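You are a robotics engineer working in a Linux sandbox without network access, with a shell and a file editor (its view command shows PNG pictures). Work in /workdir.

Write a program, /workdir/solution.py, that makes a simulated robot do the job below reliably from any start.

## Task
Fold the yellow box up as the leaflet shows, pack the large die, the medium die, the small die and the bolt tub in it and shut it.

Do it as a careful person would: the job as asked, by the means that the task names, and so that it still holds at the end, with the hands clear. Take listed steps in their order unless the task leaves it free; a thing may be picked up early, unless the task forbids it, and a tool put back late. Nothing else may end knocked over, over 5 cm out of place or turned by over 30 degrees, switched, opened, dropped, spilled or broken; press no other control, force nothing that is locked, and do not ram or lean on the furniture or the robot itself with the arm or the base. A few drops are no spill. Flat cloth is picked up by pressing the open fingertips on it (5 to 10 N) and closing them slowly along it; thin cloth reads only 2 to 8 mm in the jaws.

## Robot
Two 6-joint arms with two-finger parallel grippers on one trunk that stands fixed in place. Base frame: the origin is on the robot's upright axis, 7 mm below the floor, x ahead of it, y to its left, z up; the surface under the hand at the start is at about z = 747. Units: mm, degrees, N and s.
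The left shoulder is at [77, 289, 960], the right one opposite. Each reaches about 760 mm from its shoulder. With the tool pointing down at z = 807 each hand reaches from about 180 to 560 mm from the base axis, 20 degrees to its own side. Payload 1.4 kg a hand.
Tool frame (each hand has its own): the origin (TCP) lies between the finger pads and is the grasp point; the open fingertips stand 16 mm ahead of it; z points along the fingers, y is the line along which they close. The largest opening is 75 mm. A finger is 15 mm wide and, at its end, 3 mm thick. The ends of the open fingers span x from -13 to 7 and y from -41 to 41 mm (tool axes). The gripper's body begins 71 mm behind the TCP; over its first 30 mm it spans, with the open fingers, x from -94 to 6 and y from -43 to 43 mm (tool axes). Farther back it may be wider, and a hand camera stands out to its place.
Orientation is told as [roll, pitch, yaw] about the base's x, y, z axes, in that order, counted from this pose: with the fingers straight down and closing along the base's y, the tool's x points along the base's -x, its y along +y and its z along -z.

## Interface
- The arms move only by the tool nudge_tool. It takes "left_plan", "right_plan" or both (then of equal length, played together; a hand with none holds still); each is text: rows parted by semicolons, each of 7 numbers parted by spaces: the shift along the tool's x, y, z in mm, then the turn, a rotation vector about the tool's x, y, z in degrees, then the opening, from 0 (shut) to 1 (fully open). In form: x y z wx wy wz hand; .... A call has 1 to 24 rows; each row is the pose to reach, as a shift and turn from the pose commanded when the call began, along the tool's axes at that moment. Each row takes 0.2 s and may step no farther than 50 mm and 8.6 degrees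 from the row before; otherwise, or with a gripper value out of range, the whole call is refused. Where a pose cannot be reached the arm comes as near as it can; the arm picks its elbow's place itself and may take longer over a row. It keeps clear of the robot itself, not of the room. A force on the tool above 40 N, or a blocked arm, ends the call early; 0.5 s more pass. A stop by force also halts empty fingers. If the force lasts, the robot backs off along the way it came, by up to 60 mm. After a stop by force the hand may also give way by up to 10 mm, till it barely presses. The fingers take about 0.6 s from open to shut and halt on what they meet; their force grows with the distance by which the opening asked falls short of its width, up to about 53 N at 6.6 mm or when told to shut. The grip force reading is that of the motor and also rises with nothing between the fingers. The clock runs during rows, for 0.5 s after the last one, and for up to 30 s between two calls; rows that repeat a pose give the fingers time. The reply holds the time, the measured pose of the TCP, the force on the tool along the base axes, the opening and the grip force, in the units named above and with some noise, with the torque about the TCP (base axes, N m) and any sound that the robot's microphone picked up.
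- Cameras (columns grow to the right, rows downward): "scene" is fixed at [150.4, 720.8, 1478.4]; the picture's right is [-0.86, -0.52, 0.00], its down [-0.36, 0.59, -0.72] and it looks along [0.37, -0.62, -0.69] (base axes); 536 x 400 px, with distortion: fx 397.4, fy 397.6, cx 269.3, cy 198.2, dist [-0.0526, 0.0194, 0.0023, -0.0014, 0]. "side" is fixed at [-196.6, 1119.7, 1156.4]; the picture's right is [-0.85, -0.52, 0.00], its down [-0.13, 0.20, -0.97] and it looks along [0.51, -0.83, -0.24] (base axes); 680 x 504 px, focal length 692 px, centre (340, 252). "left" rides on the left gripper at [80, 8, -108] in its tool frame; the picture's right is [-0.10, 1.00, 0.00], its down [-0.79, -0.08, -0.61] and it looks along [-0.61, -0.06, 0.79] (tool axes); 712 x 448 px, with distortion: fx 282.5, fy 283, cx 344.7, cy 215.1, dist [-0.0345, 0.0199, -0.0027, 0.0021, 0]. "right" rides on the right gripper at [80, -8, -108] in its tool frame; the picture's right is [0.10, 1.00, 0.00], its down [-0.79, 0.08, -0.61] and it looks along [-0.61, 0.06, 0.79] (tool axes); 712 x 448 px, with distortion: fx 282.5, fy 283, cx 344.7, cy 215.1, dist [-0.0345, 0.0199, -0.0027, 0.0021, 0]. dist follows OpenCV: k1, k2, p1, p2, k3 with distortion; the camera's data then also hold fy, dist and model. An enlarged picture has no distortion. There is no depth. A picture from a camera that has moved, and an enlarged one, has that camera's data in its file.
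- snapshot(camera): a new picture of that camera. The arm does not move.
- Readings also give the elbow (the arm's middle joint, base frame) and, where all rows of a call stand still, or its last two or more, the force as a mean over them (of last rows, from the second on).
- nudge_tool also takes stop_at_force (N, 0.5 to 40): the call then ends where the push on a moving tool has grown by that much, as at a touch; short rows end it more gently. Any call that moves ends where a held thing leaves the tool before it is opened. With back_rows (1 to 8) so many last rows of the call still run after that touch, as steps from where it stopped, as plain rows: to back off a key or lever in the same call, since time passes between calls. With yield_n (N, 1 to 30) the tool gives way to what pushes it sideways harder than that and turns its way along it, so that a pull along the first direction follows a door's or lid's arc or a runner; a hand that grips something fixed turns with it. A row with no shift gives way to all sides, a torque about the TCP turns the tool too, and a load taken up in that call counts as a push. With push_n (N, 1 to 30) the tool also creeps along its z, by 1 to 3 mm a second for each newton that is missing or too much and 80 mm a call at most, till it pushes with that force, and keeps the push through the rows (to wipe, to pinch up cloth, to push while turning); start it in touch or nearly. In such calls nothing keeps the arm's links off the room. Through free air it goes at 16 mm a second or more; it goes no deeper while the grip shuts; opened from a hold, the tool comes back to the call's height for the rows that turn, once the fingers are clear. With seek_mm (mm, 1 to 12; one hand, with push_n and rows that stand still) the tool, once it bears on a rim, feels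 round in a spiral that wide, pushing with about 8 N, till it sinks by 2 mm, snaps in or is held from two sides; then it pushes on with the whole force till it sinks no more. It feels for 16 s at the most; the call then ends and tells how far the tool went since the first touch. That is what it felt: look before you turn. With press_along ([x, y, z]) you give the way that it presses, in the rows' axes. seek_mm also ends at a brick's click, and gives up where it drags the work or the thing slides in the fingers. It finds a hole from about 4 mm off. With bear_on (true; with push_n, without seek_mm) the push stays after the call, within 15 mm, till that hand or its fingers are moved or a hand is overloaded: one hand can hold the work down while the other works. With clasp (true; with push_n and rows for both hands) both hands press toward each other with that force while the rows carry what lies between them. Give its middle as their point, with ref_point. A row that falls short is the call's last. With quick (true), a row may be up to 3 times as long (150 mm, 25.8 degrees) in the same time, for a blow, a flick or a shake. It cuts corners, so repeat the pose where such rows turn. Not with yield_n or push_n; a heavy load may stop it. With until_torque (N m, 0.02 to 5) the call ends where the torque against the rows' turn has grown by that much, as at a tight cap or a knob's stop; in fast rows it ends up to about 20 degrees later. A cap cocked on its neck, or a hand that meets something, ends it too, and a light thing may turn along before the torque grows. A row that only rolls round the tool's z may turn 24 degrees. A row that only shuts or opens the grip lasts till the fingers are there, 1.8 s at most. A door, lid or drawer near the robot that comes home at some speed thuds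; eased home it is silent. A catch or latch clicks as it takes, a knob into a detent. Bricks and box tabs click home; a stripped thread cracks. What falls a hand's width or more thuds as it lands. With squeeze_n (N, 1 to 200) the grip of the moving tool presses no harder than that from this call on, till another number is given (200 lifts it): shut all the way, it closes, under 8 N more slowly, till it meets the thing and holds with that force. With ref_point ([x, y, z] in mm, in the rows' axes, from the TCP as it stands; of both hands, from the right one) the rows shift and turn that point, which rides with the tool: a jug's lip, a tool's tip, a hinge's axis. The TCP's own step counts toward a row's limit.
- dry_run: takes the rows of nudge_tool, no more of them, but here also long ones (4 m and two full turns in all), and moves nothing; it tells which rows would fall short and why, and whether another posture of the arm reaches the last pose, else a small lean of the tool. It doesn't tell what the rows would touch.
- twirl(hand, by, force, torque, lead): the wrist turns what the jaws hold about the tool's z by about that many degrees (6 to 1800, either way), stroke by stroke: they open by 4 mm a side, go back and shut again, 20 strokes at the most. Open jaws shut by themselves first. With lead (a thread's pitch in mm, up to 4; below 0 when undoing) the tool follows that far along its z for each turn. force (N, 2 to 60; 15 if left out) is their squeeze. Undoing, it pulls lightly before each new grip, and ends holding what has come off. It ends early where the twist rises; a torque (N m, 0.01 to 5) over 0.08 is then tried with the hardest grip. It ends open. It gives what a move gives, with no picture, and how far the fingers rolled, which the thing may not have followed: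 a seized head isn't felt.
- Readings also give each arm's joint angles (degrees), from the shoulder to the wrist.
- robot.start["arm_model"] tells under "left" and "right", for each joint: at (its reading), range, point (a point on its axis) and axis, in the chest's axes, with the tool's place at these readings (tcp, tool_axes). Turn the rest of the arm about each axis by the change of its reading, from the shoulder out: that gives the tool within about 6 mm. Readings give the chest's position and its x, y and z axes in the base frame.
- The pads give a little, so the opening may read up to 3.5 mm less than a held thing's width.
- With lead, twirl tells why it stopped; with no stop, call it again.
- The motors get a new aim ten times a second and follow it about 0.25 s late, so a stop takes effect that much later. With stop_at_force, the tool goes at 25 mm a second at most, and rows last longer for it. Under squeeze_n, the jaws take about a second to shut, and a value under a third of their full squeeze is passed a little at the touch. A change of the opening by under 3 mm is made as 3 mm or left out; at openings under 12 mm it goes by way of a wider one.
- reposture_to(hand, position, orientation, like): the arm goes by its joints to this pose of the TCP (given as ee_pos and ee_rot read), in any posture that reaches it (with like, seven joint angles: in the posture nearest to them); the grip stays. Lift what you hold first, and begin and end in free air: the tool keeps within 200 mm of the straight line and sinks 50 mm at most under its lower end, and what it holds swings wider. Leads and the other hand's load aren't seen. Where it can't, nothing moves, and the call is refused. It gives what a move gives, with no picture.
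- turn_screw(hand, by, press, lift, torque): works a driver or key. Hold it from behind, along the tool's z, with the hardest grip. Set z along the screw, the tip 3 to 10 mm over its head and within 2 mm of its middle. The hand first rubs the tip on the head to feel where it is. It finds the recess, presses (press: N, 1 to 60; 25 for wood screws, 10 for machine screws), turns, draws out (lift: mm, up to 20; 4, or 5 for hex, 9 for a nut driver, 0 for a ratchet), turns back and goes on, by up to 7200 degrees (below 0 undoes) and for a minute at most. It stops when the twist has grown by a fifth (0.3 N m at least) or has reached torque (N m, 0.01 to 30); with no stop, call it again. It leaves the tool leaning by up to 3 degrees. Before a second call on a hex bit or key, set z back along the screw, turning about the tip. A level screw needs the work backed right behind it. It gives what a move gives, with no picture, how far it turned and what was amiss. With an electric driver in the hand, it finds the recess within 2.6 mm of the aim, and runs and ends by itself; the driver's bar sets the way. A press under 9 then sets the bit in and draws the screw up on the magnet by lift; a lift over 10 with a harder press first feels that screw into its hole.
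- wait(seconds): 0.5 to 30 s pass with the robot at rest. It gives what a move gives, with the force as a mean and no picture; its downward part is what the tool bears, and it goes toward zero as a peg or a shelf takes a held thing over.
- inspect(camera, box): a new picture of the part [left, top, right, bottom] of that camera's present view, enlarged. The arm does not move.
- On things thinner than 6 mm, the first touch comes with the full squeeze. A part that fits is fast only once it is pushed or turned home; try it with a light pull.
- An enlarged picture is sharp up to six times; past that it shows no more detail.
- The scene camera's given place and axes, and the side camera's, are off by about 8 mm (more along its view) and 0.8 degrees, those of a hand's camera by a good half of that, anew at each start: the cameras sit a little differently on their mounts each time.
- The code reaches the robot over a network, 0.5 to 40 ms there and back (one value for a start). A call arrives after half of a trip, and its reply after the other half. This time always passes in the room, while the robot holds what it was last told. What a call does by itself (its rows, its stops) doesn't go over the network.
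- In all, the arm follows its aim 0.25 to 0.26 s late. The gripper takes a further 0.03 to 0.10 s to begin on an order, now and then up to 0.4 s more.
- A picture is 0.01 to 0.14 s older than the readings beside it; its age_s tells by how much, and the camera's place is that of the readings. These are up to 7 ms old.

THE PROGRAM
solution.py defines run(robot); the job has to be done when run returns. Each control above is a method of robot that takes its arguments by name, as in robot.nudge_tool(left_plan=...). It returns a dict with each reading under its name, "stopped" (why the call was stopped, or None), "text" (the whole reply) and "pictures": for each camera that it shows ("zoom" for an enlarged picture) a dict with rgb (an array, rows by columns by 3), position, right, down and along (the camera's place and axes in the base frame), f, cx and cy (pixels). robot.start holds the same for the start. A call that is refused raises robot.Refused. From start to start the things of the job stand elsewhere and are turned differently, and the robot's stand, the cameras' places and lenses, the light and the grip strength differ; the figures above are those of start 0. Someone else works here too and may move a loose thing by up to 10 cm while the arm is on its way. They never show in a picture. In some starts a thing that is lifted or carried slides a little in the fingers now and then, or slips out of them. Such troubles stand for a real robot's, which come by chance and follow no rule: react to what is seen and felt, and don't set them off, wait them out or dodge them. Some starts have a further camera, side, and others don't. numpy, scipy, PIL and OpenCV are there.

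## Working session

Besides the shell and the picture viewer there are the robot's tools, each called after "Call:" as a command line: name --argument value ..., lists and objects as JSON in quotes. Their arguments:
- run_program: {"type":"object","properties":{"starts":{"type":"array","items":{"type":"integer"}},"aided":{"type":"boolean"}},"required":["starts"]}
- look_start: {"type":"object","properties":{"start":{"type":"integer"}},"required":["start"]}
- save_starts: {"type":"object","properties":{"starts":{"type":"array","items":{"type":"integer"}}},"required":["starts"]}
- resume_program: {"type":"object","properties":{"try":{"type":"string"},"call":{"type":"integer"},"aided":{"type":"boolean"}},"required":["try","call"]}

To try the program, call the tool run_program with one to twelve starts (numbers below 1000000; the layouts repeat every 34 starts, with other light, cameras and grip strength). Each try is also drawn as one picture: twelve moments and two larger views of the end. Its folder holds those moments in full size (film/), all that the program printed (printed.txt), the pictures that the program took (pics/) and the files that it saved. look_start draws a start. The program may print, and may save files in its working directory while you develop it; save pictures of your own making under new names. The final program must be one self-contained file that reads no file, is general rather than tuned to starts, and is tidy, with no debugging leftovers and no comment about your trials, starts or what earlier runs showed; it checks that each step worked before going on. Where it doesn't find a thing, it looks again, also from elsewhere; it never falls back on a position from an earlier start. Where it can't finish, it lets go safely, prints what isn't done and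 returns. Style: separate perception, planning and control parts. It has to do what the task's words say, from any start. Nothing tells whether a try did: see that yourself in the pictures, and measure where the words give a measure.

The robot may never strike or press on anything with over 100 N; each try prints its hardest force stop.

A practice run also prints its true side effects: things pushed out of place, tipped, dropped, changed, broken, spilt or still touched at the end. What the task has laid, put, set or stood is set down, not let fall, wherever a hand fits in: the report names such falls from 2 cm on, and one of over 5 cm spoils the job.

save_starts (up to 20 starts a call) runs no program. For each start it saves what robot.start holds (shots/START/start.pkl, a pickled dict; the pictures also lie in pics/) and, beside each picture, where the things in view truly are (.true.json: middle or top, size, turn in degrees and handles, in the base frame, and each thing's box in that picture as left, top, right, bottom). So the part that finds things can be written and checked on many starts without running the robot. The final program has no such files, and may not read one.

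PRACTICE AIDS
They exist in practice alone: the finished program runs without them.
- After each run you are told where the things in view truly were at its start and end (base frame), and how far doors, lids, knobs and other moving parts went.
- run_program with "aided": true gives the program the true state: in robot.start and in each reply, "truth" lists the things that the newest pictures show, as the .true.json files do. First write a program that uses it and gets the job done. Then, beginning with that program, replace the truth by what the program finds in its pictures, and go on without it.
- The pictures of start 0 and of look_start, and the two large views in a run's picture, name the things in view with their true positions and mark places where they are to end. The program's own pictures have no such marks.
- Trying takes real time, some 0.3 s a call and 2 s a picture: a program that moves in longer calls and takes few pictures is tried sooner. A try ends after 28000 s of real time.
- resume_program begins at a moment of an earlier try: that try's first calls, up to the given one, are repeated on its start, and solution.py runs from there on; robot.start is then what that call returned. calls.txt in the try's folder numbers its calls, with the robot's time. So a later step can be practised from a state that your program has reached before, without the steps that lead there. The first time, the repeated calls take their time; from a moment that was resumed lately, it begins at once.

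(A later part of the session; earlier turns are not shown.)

```bash
cd /workdir && wc -l src/*.py && cat src/folding.py
```

```text
   184 src/bench.py
   127 src/blank.py
    57 src/calib.py
    66 src/cam.py
   204 src/ctl.py
   219 src/folding.py
    87 src/items.py
   160 src/job.py
   176 src/kin.py
   100 src/packing.py
    53 src/percept.py
   110 src/plan.py
    83 src/shape.py
    60 src/table.py
   143 src/track.py
   364 src/ways.py
  2193 total
PRESS = 24.0


def span(length, foothold, angle, lean):
    """Jaw width that holds a panel at an angle while the inner fingertip stands at the foothold inside its crease."""
    if angle <= 90 + lean:
        return foothold * cosd(lean) + length * cosd(angle - lean) + CARD / 2
    return foothold * cosd(lean) - (foothold * sind(lean) * sind(angle - 90 - lean) - CARD / 2) / cosd(angle - 90 - lean)


def bend(bench, way, goal, most_lean=35.0):
    """Bends a panel up with one hand: one fingertip pins the card inside the crease, the other draws the rim up and over."""
    rig, arm, hinge = bench.rig, way.arm, way.hinge.on(bench.box)
    length, angle = LENGTHS[hinge.name], max(bench.box.folds[hinge.name], 0)
    rim, rise = length * cosd(angle) + CARD / 2, length * sind(angle)
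    flat = rise < 4
    foothold = min(20 if flat else length + 5, JAWS - rim - 8)
    width = min(JAWS, foothold + rim + (7 if flat else 12))

    def stand(lean, width, height=CARD / 2, press=PRESS, **more):
        return hinge.step((-foothold, height), lean, width, -1, (0, -press), **more)

    def inner_share():
        force = hinge.frame[:3, :3].T @ arm.force
        return 0.5 + (hinge.frame[:3, 1] @ arm.torque * 1000 + TIP[2] * force[0]) / max(force[2], 8) / arm.opening

    lean, low = (-7, width * sind(7) - CARD / 2) if flat else (np.interp(angle, [5, 20, 60, 90], [-1, 1, 2, 15]), -1)
    bench.travel(arm, stand(lean, width, rise + 30).T, width)
    rig.go({arm: stand(lean, width, low + max(10, rise + 5), 0)}, 120)
    rig.settle(arm, tolerance=2, rounds=2)
    rig.go({arm: [stand(lean, width, low + 8, 0), stand(lean, width, low - 1, 0, speed=25),
                  stand(lean, width, low, bearing=1 if flat else -1, speed=25)]}, 70)
    for lean in np.arange(-5, 2, 0.7) if flat else ():
        rig.go({arm: stand(lean, width, bearing=0)})
        if inner_share() > 0.4:
            break
    rig.go({arm: [stand(lean - 0.3, width - less, jaws=max(0, foothold + rim - 14), bearing=-0.3) for less in (2, 4, 6, 7, 7, 7)]},
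           squeeze_n=13)
    bite, least, path = max(CARD / 2, length * sind(angle - lean) - foothold * sind(lean)), 0, []
    for lean in np.linspace(lean, most_lean, 8)[1:]:
        lifted = (bite + foothold * sind(lean)) / length
        least = max(0, span(length, foothold, min(goal, 160), lean))
        width = max(least, span(length, foothold, lean + (np.degrees(np.arcsin(lifted)) if lifted < 0.85 else 90), lean))
        path.append(stand(lean, width, jaws=max(least - 4 * (lifted < 0.7), width - 10)))
    if lifted > 0.7:
        path += [stand(lean, narrower) for narrower in np.linspace(width, least, 6)[1:]]
    rig.go({arm: path}, 60)
    reached = goal if lifted > 0.7 else lean + np.degrees(np.arcsin(lifted))
    if reached > 160 and arm.opening < least + 5:
        rig.go({arm: [stand(20, 18), stand(6, 18, bearing=0), stand(6, 18, bearing=0), stand(25, 18)]}, 70)
        lean = 25
    easing = [stand(lean, wider, press=press, jaws=wider + 3)
              for wider, press in zip(np.linspace(arm.opening, 72, 6), np.linspace(PRESS, 0, 6))]
    rig.go({arm: easing + [stand(lean, JAWS, 20, 0), stand(0, JAWS, length + 15, 0)]}, 90, squeeze_n=200)
    bench.box = bench.box.folded({hinge.name: max(angle, springs_back_to(reached))})
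    bench.observe([arm], {hinge.name: (angle - 10, 110)})


def turn_ear(bench, way, name):
    """Takes an ear by its faces and turns it in against its wall."""
    rig, arm, box = bench.rig, way.arm, bench.box
    start, side = box.folds[name], box.folds[PANELS[name][0]]
    heading = start + way.lead

    def grip(angle):
        return box.pose @ ear_grip(name, np.interp(angle, [start, start + 50], [side, 89]), angle, heading, way.flip)

    width = 30 + way.lead / 3
    bench.travel(arm, above(grip(start), 36), width)
    rig.settle(arm, tolerance=2)
    rig.go({arm: grip(start)}, 50)
    rig.go({arm: [Step(grip(heading), 4), Step(grip(heading), 0), grip(heading), grip(heading)]}, 40, squeeze_n=20)
    rest = max(heading, min(way.goal, springs_back_to(way.goal) + 16))
    rig.go({arm: [grip(angle) for angle in np.linspace(heading, way.goal, 14)[1:]]}, 100)
    rig.go({arm: [grip(angle) for angle in np.linspace(way.goal, rest, 6)[1:]]
            + [Step(grip(rest), wider) for wider in (10, 20, 30)] + [above(grip(rest), 45)]}, 90, squeeze_n=200)
    bench.box = box.folded({name: springs_back_to(way.goal)})
    bench.observe([arm], {name: (start - 20, 115)})


def on_inner_wall(front, top, inner, along):
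    """A place on the inner wall, so far from its crease, seen from the front wall's crease."""
    return WALL * ray(front) + TOP * ray(front + top) + along * ray(front + top + inner)


def crease_front(bench, way):
    """A finger pad takes the front wall up by its rim; the jaws then hold the inner wall upright and lay the rest down again."""
    rig, arm, hinge = bench.rig, way.arm, way.hinge.on(bench.box)
    rim = on_inner_wall(*(max(bench.box.folds[name], 0) for name in ("front", "top", "inner")), INNER)
    flat = rim[1] < 9
    reach, start = np.linalg.norm(rim), np.degrees(np.arctan2(rim[1], rim[0])) * (not flat)

    def at_rim(angle, off=(0, 0), push=0.0, lift=0.0):
        place = (reach - np.interp(angle, [max(start, 40), 82], [0, reach - 78])) * ray(angle) + off - [0, 1.5 + 8 * (0 < start == angle)]
        return hinge.step(place, -9, 24, 1, lift * ray(angle + 90) - push * ray(angle))

    def gripping(front, lean, force=0.0, width=0.0):
        return hinge.step(on_inner_wall(front, 0, 90 + lean - front, 23), lean, width, force=force * ray(front - 90))

    bench.travel(arm, at_rim(start, (10, 35)).T, 24)
    rig.go({arm: at_rim(start, (10, 8))})
    rig.settle(arm, tolerance=2, rounds=2)
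    rig.go({arm: [at_rim(start, (10, 0))] + flat * [at_rim(0, (6, 0), 0, -2), at_rim(0, push=3, lift=-2), at_rim(0, push=11, lift=-2)]}, 25)
    rig.go({arm: [at_rim(angle, push=flat * np.interp(angle, [15, 70], [10, 1]), lift=min((angle - start) / 8, 2.5))
                  for angle in np.linspace(start, 82, 9)]}, 50)
    bench.note("upright", arm)
    rig.set_grip({arm: 0}, squeeze_n=45)
    if arm.opening > 0.8:
        rig.go({arm: [gripping(front, np.interp(front, [0, 82], [2, -8]), np.interp(front, [0, 65, 82], [12, 5, -2]))
                      for front in (82, 65, 48, 32, 16, 0, 0)]}, 45)
        bench.note("down", arm)
        rig.go({arm: [gripping(18, -3, 5), gripping(38, -10)]}, 60)
    rig.go({arm: [Step(arm.aim, width) for width in (10, 20, 30)] + [above(arm.aim, 38)]}, 70, squeeze_n=200)
    bench.box = bench.box.folded({"front": 38, "top": 0, "inner": 39})
    bench.observe([arm], {"front": (-3, 65), "top": (-5, 80)})


def roll_front(bench, way):
    """One fingertip pushes the front wall up and the inner wall down over the ears; the jaws pinch it home and press its tabs in."""
    rig, arm, hinge = bench.rig, way.arm, way.hinge.on(bench.box)
    start = np.array([bench.box.folds[name] for name in ("front", "top", "inner")])

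    def on_face(folds, lean, force=0.0, width=64, off=(0, 0)):
        normal = ray(sum(folds) + 90)
        return hinge.step(on_inner_wall(*folds, 34) - CARD * normal + off, lean, width, -1, force * ray(min(sum(folds) + 90, 268)))

    clear = 18 * ray(sum(start) - 90)
    bench.travel(arm, on_face(start, -20, off=clear + [8, 25]).T, 64)
    rig.go({arm: on_face(start, -20, off=clear)}, 70)
    rig.settle(arm, tolerance=2)
    upright = np.maximum(start, (91, 12, 66))
    rig.go({arm: [on_face(start + share * (upright - start), -20 + 15 * share, 6 * share) for share in np.linspace(0, 1, 6)]}, 45)
    bench.note("up", arm)
    rig.go({arm: on_face((91, 30, 72), 0, 8)}, 40)
    bench.note("level", arm)
    for force in (10, 15, 20, 25):
        rig.go({arm: on_face((90, 50, 73), 0, force, 52)}, 40)
        bench.note("rolling", arm)
        if hinge.place_of(arm, 1)[0][1] < 39:
            break
    rig.go({arm: [on_face((90, 50, 73), 0, 10, 42), on_face((90, 66, 76), 0, 8, 32)]}, 30)
    bench.note("rolled", arm)
    rig.go({arm: [hinge.step((-3.4, 10), 0, width) for width in (16, 8, 0, 0)]}, 30)
    bench.note("pinched", arm)
    rig.go({arm: [hinge.step((-3.4, 10), lean, 0, force=(0, -down)) for lean, down in ((-15, 5), (0, 15), (10, 20))]}, 40)
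    bench.note("rocked", arm)
    rig.go({arm: [hinge.step((-3.4, 10), 0, width) for width in (9, 13, 30, 30)] + [hinge.step((-3.4, 70), 0, 30)]}, 60)
    bench.note("released", arm)
    rig.go({arm: [hinge.step((-6, 70), 0, 0), hinge.step((-6, 60), 0, 0)]}, 40)
    rig.settle(arm)
    rig.go({arm: [hinge.step((-6, 50), 0, 0, force=(0, -down)) for down in (5, 18, 30, 30)]}, 20)
    bench.note("pressed", arm)
    rig.go({arm: [hinge.step((-6, 52), 0, 0), hinge.step((-6, 80), 0, 0)]}, 60)
    bench.box = bench.box.folded(dict.fromkeys(("front", "top", "inner", "near_side", "far_side", "near_front_ear", "far_front_ear"), 90))
    bench.observe([arm], {"front": (0, 92), "top": (20, 185)})


def lift_lid(bench, way, goal=62.0):
    """Takes the flap by its faces and lifts the lid and the back wall off the table."""
    rig, arm, box = bench.rig, way.arm, bench.box
    start, rest = box.folds["back"], springs_back_to(goal)
    bench.travel(arm, flap_grip(way.hinge, box, start, 60), 30)
    rig.settle(arm, tolerance=2)
    rig.go({arm: flap_grip(way.hinge, box, start)}, 50)
    rig.set_grip({arm: 0}, squeeze_n=25)
    rig.go({arm: [flap_grip(way.hinge, box, back) for back in np.linspace(start, goal, 8)[1:]]}, 80)
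    bench.note("lifted", arm)
    rig.go({arm: [flap_grip(way.hinge, box, back) for back in np.linspace(goal, rest, 4)[1:]]
            + [Step(flap_grip(way.hinge, box, rest), width) for width in (10, 20, 30)] + [flap_grip(way.hinge, box, rest, 70)]},
           80, squeeze_n=200)
    bench.box = box.folded({"back": rest - 8})
    bench.observe([arm], {"back": (0, 60), "lid": (-15, 45), "flap": (20, 90)})


def on_lid(hinge, back, lid, along, lean=-40, press=0):
    """The waypoint with shut fingers on the lid's outer face, so far from its crease."""
    return hinge.step(under_lid(back, lid, along), lean, 4, -1, (0, -press), jaws=0)


def raise_back_wall(bench, way):
    """Shut fingers behind the lid push till the back wall stands. Gives their path, the lid's angle and their place on it."""
    hinge, back, lid = way.hinge.on(bench.box), bench.box.folds["back"], bench.box.folds["lid"]
    along, give = (108, 25) if lid < 22 else (25, 4)
    touch = under_lid(back, lid, along)
    outside = np.array([max(under_lid(back, lid, LID)[0], touch[0]) + 30, touch[1] - 6])
    bench.travel(way.arm, hinge.hand(outside + [10, 50], -40), 0)
    arc = [on_lid(hinge, back + share * (92 - back), lid + share * give, along) for share in np.linspace(0, 1, 8)]
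    bench.rig.go({way.arm: [hinge.hand(outside, -40)] + arc}, 60)
    return arc, lid + give, along


def push_lid_up(bench, way):
    """Creases the back wall, so that the lid stays up."""
    arc = raise_back_wall(bench, way)[0]
    bench.note("pushed", way.arm)
    bench.rig.go({way.arm: arc[:1:-1] + [way.hinge.on(bench.box).hand(under_lid(40, 0, LID + 25), -40)]}, 90)
    bench.box = bench.box.folded({"back": 45})
    bench.observe([way.arm], {"back": (10, 80), "lid": (-15, 45)})


def relocate(bench, way, target):
    """Carries the box by a wall, or draws the flat blank along under the fingertips."""
    rig, arm, start = bench.rig, way.arm, bench.box.pose
    hold, hover = way.keys
    bench.make_way(arm, np.array([start @ hold, target @ hold]))
    bench.travel(arm, start @ hover, way.opening)
    rig.settle(arm, tolerance=2)
    rig.go({arm: start @ hold}, 60)
    stops = [blend(start, target, share) @ hold for share in np.linspace(0, 1, 5)]
    if way.grips:
        rig.set_grip({arm: 0}, squeeze_n=28)
        rig.go({arm: [above(T, 7) for T in stops]}, 70, squeeze_n=200)
        rig.settle(arm, tolerance=3)
    else:
        pull = unit(target[:3, 3] - start[:3, 3]) * 3.5
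        rig.go({arm: [Step(stops[0], force=(0, 0, -8), speed=25)] + [Step(T, force=pull - [0, 0, 8]) for T in stops[1:]]}, 50)
    bench.box = bench.box.moved(target)
    rig.go({arm: [Step(stops[-1], speed=30)] + [Step(stops[-1], way.opening)] * 3 + [target @ hover]}, 80)
    bench.observe([arm])
```

```bash
cd /workdir && cat src/ways.py
```

```text
LENGTHS = {"near_side": 48.2, "far_side": 48.2, "near_wing": 40.1, "far_wing": 40.1, "flap": 40.0}
WALL, TOP, INNER, LID = 48.1, 6.8, 46.3, 133.1
PIN_FORCE = 22.0
SLANTS = (0, -10, 10, -20, 20)
EAR_GOALS = {"front": 164.0, "back": 174.0}


def ray(degrees):
    return np.array([cosd(degrees), sind(degrees)])


class Way:
    """A way for an arm to do a move: tool poses in the box frame that it has to reach, and places that it presses on."""

    def __init__(self, arm, keys=(), opening=JAWS, cost=0.0, presses=((0, 0, 0),), **details):
        self.arm, self.keys, self.opening, self.cost, self.presses = arm, np.array(keys), opening, cost, np.array(presses)
        self.__dict__.update(details)


class Hinge:
    """The plane across a crease, with places as (outward, up) from the crease, and a hand whose jaws close in it."""

    def __init__(self, name, along, flip, slant, box=Box(np.eye(4))):
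        parent, point, axis, _ = PANELS[name]
        axis = np.array([*axis, 0.0])
        axes = np.array([np.cross([0, 0, 1], axis), -axis, [0, 0, 1]]).T
        self.frame = box.panels[parent] @ pose(axes, [*point, CARD / 2] + np.abs(axis) * along)
        self.name, self.along, self.flip, self.slant = name, along, flip, slant

    def on(self, box):
        return Hinge(self.name, self.along, self.flip, self.slant, box)

    def hand(self, place, lean, outward=0.0):
        """The tool pose that leans inward so much and has the point so far outward of its fingertips' middle at a place."""
        closing = np.array([cosd(lean), 0, sind(lean)])
        y, z = self.flip * closing, rot(closing, self.slant) @ [closing[2], 0, -closing[0]]
        tips = np.array([place[0], 0, place[1] + 6 * abs(sind(self.slant))]) - outward * closing
        return self.frame @ poses_of(np.array([np.cross(y, z), y, z]).T, tips)

    def step(self, place, lean, width, finger=0, force=(0, 0), bearing=None, jaws=None, speed=None):
        """A waypoint with the inner (-1) or outer (1) fingertip at a place; that one, or the bearing one, exerts a force."""
        at = TIP + [0, self.flip * (finger if bearing is None else bearing) * width / 2, 0]
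        return Step(self.hand(place, lean, finger * width / 2), width if jaws is None else jaws,
                    self.frame[:3, :3] @ [force[0], 0, force[1]], speed, at)

    def point(self, outward):
        return apply(self.frame, (outward, 0, 0))

    def place_of(self, arm, finger=0):
        """Where a fingertip is, and the hand's lean."""
        T = inv(self.frame) @ arm.pose
        place = apply(T, TIP + [0, self.flip * finger * arm.opening / 2, 0])
        return place[[0, 2]], np.degrees(np.arctan2(self.flip * T[2, 1], self.flip * T[0, 1]))


def hinges(name, alongs, slants):
    """The hinges at these places along a crease, the first being the best, each with its cost."""
    return [(Hinge(name, along, flip, slant), abs(along - alongs[0]) / 100 + (slant / 15) ** 2)
            for along, flip, slant in product(alongs, (1, -1), slants)]


class Move:
    """The ways to do one move, and where the other hand may pin the box meanwhile, with the shapes that the box takes."""

    def __init__(self, ways, pins=(), shapes=({},)):
        self.ways, self.pins, self.shapes = ways, pins, shapes


def scraping(box, way, touched):
    """Cost of the hand's coming near standing panels other than those that it is to touch."""
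    hand = hand_balls(way.opening, way.arm.hand)
    return shortfall(box.clearance((placed(box.pose @ way.keys, hand[:, :3]), hand[:, 3]), touched).min(), 18, 6)


def bending(arms, name):
    length = LENGTHS[name]
    keys = [((-15, 50), 0, -37), ((-15, 0), -7, -37), ((-20, 0), 35, -30), ((-length - 5, 0), 35, -30)]
    alongs = (200, 184, 216) if "wing" in name else (0, -40, 40)
    return Move([Way(arm, [hinge.hand(*key) for key in keys], JAWS, cost, [hinge.point(-20), hinge.point(length + 4)], hinge=hinge)
                 for hinge, cost in hinges(name, alongs, SLANTS) for arm in arms])


def springs_back_to(angle):
    return 0.61 * angle - 8


def ear_grip(name, side, angle, heading, flip):
    """The tool pose in the box frame with the jaws round an ear from above; they may be turned farther than the ear."""
    wall = PANELS[name][0]
    across, along = np.sign(PANELS[wall][1][0]), np.sign(PANELS[name][1][1])
    x, z = np.array([0, flip * along, 0]), np.array([-across, 0, 0])
    ear, jaws = panel_poses({wall: side, name: angle})[name], panel_poses({wall: 89, name: max(angle, heading)})[name]
    return poses_of(jaws[:3, :3] @ np.array([x, np.cross(z, x), z]).T, apply(ear, (across * 114.5, along * 109, CARD / 2)),
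                    TIP - [3, 0, 0])


def ear_turning(arms, name, start, goal):
    ways = []
    for flip, lead in product((1, -1), (0, 24, 48)):
        first = ear_grip(name, 76, start, start + lead, flip)
        keys = [above(first, 45), first] + [ear_grip(name, 89, angle, 0, flip) for angle in np.arange(goal, start + lead, -24)]
        ways += [Way(arm, keys, 20, (lead / 40) ** 2, flip=flip, lead=lead, goal=goal) for arm in arms]
    return Move(ways, [(x, y, 0) for x in (-55, 0, 55) for y in (-152, 0, 160, 225)])


def ear_plans(arms, name, start):
    """An ear is turned in one go, or in two with a new grip between them."""
    last = EAR_GOALS[name.split("_")[1]]
    return [[ear_turning(arms, name, start, last)]] + [
        [ear_turning(arms, name, start, goal), ear_turning(arms, name, springs_back_to(goal), last)]
        for goal in (102, 126, 150) if springs_back_to(goal) > start + 12]


FRONT_PINS = [(x, y, cost) for x in (-45, 0, 45) for y, cost in ((15, 0), (42, 0), (100, 5))] + [(0, 58, 0)]


def front_creasing(arm):
    keys = [((112, 50), -10, 12), ((110, 0), -10, 12), ((14, 90), -8, 12), ((52, 25), 3), ((45, 100), -5)]
    return Move([Way(arm, [hinge.hand(*key) for key in keys], 24, cost, [hinge.point(0), hinge.point(105)], hinge=hinge)
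                 for hinge, cost in hinges("front", (0, -15, 15), SLANTS)], FRONT_PINS)


def front_rolling(arm):
    keys = [((75, 95), -20, -31), ((-38, 62), -5, -31), ((-3, 10), -15), ((-3, 10), 10), ((-3, 70), 0)]
    return Move([Way(arm, [hinge.hand(*key) for key in keys], 50, cost, hinge=hinge)
                 for hinge, cost in hinges("front", (0, -25, 25), SLANTS)], FRONT_PINS, [{"front": 90, "inner": 70}])


def flap_grip(hinge, box, back, height=22):
    """The tool pose that holds the flap by its faces with the back wall raised so far; the flap gives a little."""
    flap = box.folds["flap"] - back / 3
    return hinge.on(box.folded({"back": back})).hand(height * ray(flap), flap - 90)


def lid_lifting(arms):
    box = Box(np.eye(4), {"flap": 58})
    ways = [Way(arm, [flap_grip(hinge, box, *key) for key in ((0, 60), (0, 22), (30, 22), (62, 22), (25, 70))], 30, cost, hinge=hinge)
            for hinge, cost in hinges("flap", (0, -40, 40), (0, -12, 12, -24, 24)) for arm in arms]
    return Move(ways, [(x, y, 0) for x in (-45, 0, 45) for y in (-35, -10)], [{"back": 62, "lid": 20}])


def under_lid(back, lid, along):
    """The place on the lid's outer face so far from its crease, seen from the back wall's crease."""
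    return WALL * ray(back) + along * ray(back + lid) - CARD / 2 * ray(back + lid + 90)


def lid_pushing(arm):
    keys = [((200, 130), -40), (under_lid(25, 0, 130), -40), (under_lid(55, 15, 110), -40), (under_lid(90, 25, 105), -40)]
    ways = [Way(arm, [hinge.hand(*key) for key in keys], 0, cost, hinge=hinge)
            for hinge, cost in hinges("back", (0, -35, 35), (0, -12, 12, -24, 24))]
    return Move(ways, [(x, y, 0) for x in (-45, 0, 45) for y in (-30, -10)], [{"back": 90, "lid": lid} for lid in (0, 25)])


def lid_lowering(arm):
    keys = [((160, 105), -40), ((170, 150), -40), (under_lid(70, 15, 105), -40), (under_lid(90, 66, 95), -35), (under_lid(90, 92, 100), -35)]
    return Move([Way(arm, [hinge.hand(*key) for key in keys], 0, cost, hinge=hinge)
                 for hinge, cost in hinges("back", (0, -25, 25), (0, -12, 12, -24, 24))])


def flap_tucking(arm):
    return Move([Way(arm, [hinge.hand(place, -40) for place in ((58, 100), (-22, 72), (-14, 56))], 0, cost, hinge=hinge)
                 for hinge, cost in hinges("front", (0, -25, 25), (0, -12, 12, -24, 24))])


HAND_CORNERS = np.array([[80, 0, -120, 17], [-80, -40, -65, 18], [-80, 40, -65, 18], [-10, -50, -50, 12], [-10, 50, -50, 12],
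                         [0, -38, 12, 4], [0, 38, 12, 4], [-43, 0, -175, 28]], float)


def carrying(arms, box):
    """Ways to take the box elsewhere: by a standing wall or, while it has none, by drawing it along under the fingertips."""
    ways = []
    walls = ["front"] if box.folds["front"] > 80 else []
    for name in walls + [side for side in ("near_side", "far_side") if box.folds[side] > 60]:
        wall = box.folds[name]
        for (hinge, cost), arm in product(hinges(name, (0, -35, 35), (0, -15, 15, -30, 30)), arms):
            keys = [hinge.hand(height * ray(wall) - [3.4 * (name == "front"), 0], wall - 90) for height in (24, 70)]
            ways.append(Way(arm, keys, 35, cost / 2, grips=True))
            ways[-1].cost += scraping(box, ways[-1], [*carried_by(name), "near_front_ear", "far_front_ear"] if name == "front" else [name])
    return Move(ways or [Way(arm, [poses_of(R, (0, 40, height)) for height in (CARD, 50)], 60, (tilt / 20) ** 2, grips=False)
                         for R, tilt in zip(ATTITUDES, TILTS) if abs(R[2, 1]) < 0.01 and tilt <= 30 for arm in arms])


def placed(poses, points):
    """These points as each of the poses carries them."""
    return np.asarray(points) @ np.swapaxes(poses[..., :3, :3], -1, -2) + poses[..., None, :3, 3]


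def rough_cost(room, arm, poses):
    """Cost of tool poses, with only the hand's corners checked for room."""
    corners = placed(poses, HAND_CORNERS[:, :3]), HAND_CORNERS[:, 3]
    return strain(arm, arm.angles(poses)) + shortfall(trunk_clearance(corners), 24, 10) + shortfall(room.clearance(corners), 16, 7)


class Estimates:
    """Quick estimates of what the ways to do a move cost with the box at each of many poses."""

    def __init__(self, room, box_poses):
        self.room, self.box_poses, self.known = room, box_poses, {}

    def of_pose(self, arm, key):
        label = (arm.hand, key.round(2).tobytes())
        if label not in self.known:
            self.known[label] = rough_cost(self.room, arm, self.box_poses @ key)
        return self.known[label]

    def of_way(self, way):
        overhang = np.minimum(shortfall(self.room.support(placed(self.box_poses, way.presses)), 18, 8), [60, 4][:len(way.presses)])
        return way.cost + np.max([self.of_pose(way.arm, key) for key in way.keys], 0) + overhang.sum(1)

    def of_move(self, move):
        return np.array([self.of_way(way) for way in move.ways])

    def of_task(self, plans):
        return np.min([sum(self.of_move(move).min(0) + 0.5 for move in plan) for plan in plans], 0)


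def best_pin(room, box, move, way, arm):
    """The tool pose in the box frame in which an arm best pins the box while the other works that way, and its cost."""
    pins = np.array(move.pins, float)
    tips = np.c_[pins[:, :2], np.full(len(pins), CARD)] + np.abs(ATTITUDES[::2, None, 2, :1]) * [0, 0, 6]
    poses = poses_of(ATTITUDES[::2, None], tips).reshape(-1, 4, 4)
    q = arm.angles(box.pose @ poses)
    cost = ((TILTS[::2, None] / 30) ** 2 + pins[:, 2]).ravel() + shortfall(room.support(apply(box.pose, tip_of(poses))), 25, 8)
    hovers = box.pose @ poses @ pose(p=(0, 0, -60))
    cost += np.maximum(rough_cost(room, arm, box.pose @ poses), rough_cost(room, arm, hovers))
    work = way.arm.angles(box.pose @ way.keys)
    kept = np.argsort(cost)[:1200]
    kept = kept[cost[kept] < cost.min() + 12]
    (centres, radii), (work_centres, work_radii) = arm_balls(arm, q[kept], 0), arm_balls(way.arm, work, way.opening)
    gaps = clearance((centres[:, ::3], radii[::3]), (work_centres[:, ::3], work_radii[::3]))
    for shape in move.shapes:
        cost[kept] += shortfall(box.folded(shape).clearance((centres[:, :64:2], radii[:64:2])), 19, 5)
    kept = kept[np.argsort(cost[kept] + shortfall(gaps, 85, 25))[:40]]
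    cost = cost[kept] + shortfall(arm_clearance(arm, q[kept], 0, way.arm, work, way.opening), 62, 20)
    pressing = np.array([angles + arm.give(angles, np.eye(6)[2] * -PIN_FORCE) for angles in q[kept]])
    cost += shortfall(trunk_clearance(arm_balls(arm, pressing, 0, as_read=True)), 24, 8)
    return poses[kept[cost.argmin()]], cost.min()


def best_way(room, box, move, arms):
    """The way in which a move is best done with the box where it lies, the other hand's pin if any, and the cost."""
    rough = Estimates(room, box.pose[None]).of_move(move)[:, 0]
    best = (None, None, np.inf)
    for k in np.argsort(rough)[:5]:
        way, pin = move.ways[k], None
        cost = rough[k] + crowding(room, way.arm, way.arm.angles(box.pose @ way.keys), way.opening).max()
        if move.pins and cost < min(best[2] - 1, 100):
            pin, pin_cost = best_pin(room, box, move, way, arms[way.arm is arms[0]])
            cost += pin_cost
        if cost < best[2] and (pin is not None or not move.pins):
            best = (way, pin, cost)
    return best


def best_start(room, box, plans, arms):
    """Of the plans for a task, the way and the pin for the first move of the cheapest, and that plan's cost."""
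    estimates, best = Estimates(room, box.pose[None]), (None, None, np.inf)
    for rough, k in sorted((estimates.of_task([plan])[0], k) for k, plan in enumerate(plans)):
        if rough < min(best[2] - 1, 100):
            found = [best_way(room, box, move, arms) for move in plans[k]]
            best = min(best, (*found[0][:2], sum(cost + 0.5 for _, _, cost in found)), key=lambda option: option[2])
    return best


def berths(room, box, turning):
    """Poses to which the box can be slid past the things on the table, and where the table bears it."""
    yaws = np.arange(-40, 61, 10) if turning else [yaw_of(box.pose)]
    start = np.array([*box.pose[:3, 3], yaw_of(box.pose)])
    ends = np.array(list(product(range(310, 540, 15 if turning else 10), range(-60, 330, 20), [start[2]], yaws)))
    body = apply(inv(box.pose), box.points())[::7]
    bearing = np.array([(0, 0, 0), (0, -60, 0), (30, 170, 0), (70, body[:, 1].min(), 0), (60, body[:, 1].max(), 0)])
    gap_now, support_now = room.distance(apply(box.pose, body)).min(), room.support(apply(box.pose, bearing))
    for share in (1, 0.75, 0.5, 0.25):
        poses = np.array([level_pose(*place) for place in start + share * (ends - start)]).reshape(-1, 4, 4)
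        free = room.distance(placed(poses, body)).min(1) >= min(16, gap_now - 3 + 12 * share)
        ends = ends[free & (room.support(placed(poses, bearing)) >= np.minimum([58, 30, 20, 0, 0], support_now - 6)).all(1)]
    return np.array([level_pose(*place) for place in [start, *ends]])


def best_berth(room, box, arms, open_tasks, later_tasks, limit):
    """Where to take the box so that an open task, and as many others as can be, are in reach: pose and way, or None."""
    carry = carrying(arms, box)
    poses = berths(room, box, carry.ways[0].grips)
    estimates = Estimates(room, poses)
    carries = estimates.of_move(carry)
    carries = carries + carries[:, :1]
    now = np.array([estimates.of_task(plans) for plans in open_tasks])
    total = carries.min(0) / 2 + 2 * np.minimum(now, limit + 3).sum(0) + np.linalg.norm(poses[:, :3, 3] - box.pose[:3, 3], axis=1) / 200
    total += sum(np.minimum(estimates.of_task(plans), limit + 3) for plans in later_tasks) / 2
    total[(now.min(0) > 0.7 * limit) | (carries.min(0) > 2 * limit)] = np.inf
    for _ in range(40):
        k = total.argmin()
        if np.isinf(total[k]):
            return None
        if any(best_start(room, box.moved(poses[k]), open_tasks[j], arms)[2] < 0.8 * limit for j in np.argsort(now[:, k])[:2]):
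            return carry.ways[carries[:, k].argmin()], poses[k]
        total[np.linalg.norm(poses[:, :3, 3] - poses[k, :3, 3], axis=1) + 1.5 * np.abs(yaw_of(poses) - yaw_of(poses[k])) < 32] = np.inf
    return None


def item_in_the_way(room, box, arms, open_tasks, limit):
    """The item nearest to the box of the fewest that have to go for an open task to come in reach, or None."""
    items = sorted(room.items, key=lambda item: np.linalg.norm(box.points() - item.place, axis=1).min())
    cleared = copy(room)
    for gone in [[item] for item in items] + [items[:2], items[:3]]:
        cleared.items = [item for item in items if item not in gone]
        if best_berth(cleared, box, arms, open_tasks, [], limit):
            return gone[0]
    return None


GRIP_TILTS = np.arange(-50, 51, 10)
GRIP_ATTITUDES = np.array([[rot("z", heading) @ rot("y", tilt) @ TOOL_DOWN for heading in range(0, 360, 10)] for tilt in GRIP_TILTS])
GRIP_POINT, GRIP_HEIGHT, GRIP_ROOM, OVER_WALL = np.array([-2.0, 0.0, 6.0]), 19.0, 26.0, 56.0
APPROACH = pose(p=(0, 0, -52))
CORNERS = np.array([(x, y, CARD) for y in (28, -22) for x in (37, -37)])


def grips_at(room, box, arm, item, place, play):
    """Tool poses, by tilt and heading, with the jaws round an item at a place and so much wider than it, and their costs."""
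    poses = poses_of(GRIP_ATTITUDES, place + [0, 0, GRIP_HEIGHT], GRIP_POINT)
    q = arm.angles(poses)
    centres, radii = balls = arm_balls(arm, q, 2 * item.radius + play)
    cost = strain(arm, q) + strain(arm, arm.angles(poses @ APPROACH)) + (GRIP_TILTS[:, None] / 20) ** 2
    cost += shortfall(trunk_clearance(balls), 24, 10) + shortfall((centres[..., 2] - radii)[..., radii > 7].min(-1) - room.level, 18, 6)
    return poses, cost + shortfall(np.minimum(room.clearance(balls, item), box.clearance(balls)), 12, 5)


def best_transfer(room, box, arms, item, places):
    """How best to take an item to one of the places: arm, tool pose at the item, place, tool pose there, and cost."""
    options = []
    for arm in arms:
        grips, grip_costs = grips_at(room, box, arm, item, item.place, GRIP_ROOM)
        for rank, place in enumerate(places):
            releases, costs = grips_at(room, box, arm, item, place, 10)
            costs += strain(arm, arm.angles(above(releases, OVER_WALL)))
            total = grip_costs.min(1) + costs.min(1) + rank
            tilt = total.argmin()
            options.append((arm, grips[tilt, grip_costs[tilt].argmin()], place, releases[tilt, costs[tilt].argmin()], total[tilt]))
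    if not options:
        raise GiveUp(f"there is no free place for the {item.name}")
    return min(options, key=lambda option: option[-1])


def free_corners(room, box, item):
    """The places in the box that have room for an item: its corners or, failing those, the roomiest other place."""
    corners = apply(box.pose, CORNERS)
    others = apply(box.pose, square(48, 4) * [1, 0.6, 1] + [0, 2, CARD])
    corners = corners[room.distance(corners, item) > item.radius + 2]
    return corners if len(corners) else others[[room.distance(others, item).argmax()]]


def free_places(room, box, arm, item):
    """Places on the table, the handiest for an arm first, with room round them."""
    places = room.places(40)[::7]
    from_box = cKDTree(box.points()[:, :2]).query(places[:, :2])[0]
    places = places[(room.distance(places + [0, 0, 10], item) > 55) & (from_box > 75)]
    return places[np.argsort(np.linalg.norm(places - arm.chain.points[0] - [380, 0, 0], axis=1))[:24:3]]


def stowing(arm):
    """Upright ways to reach each corner of the box."""
    return Move([Way(arm, poses_of(R, np.vstack([CORNERS + [0, 0, 8], CORNERS + [0, 0, 8 + OVER_WALL]])), 55)
                 for R in GRIP_ATTITUDES[GRIP_TILTS == 0][0, 9::18]])
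```

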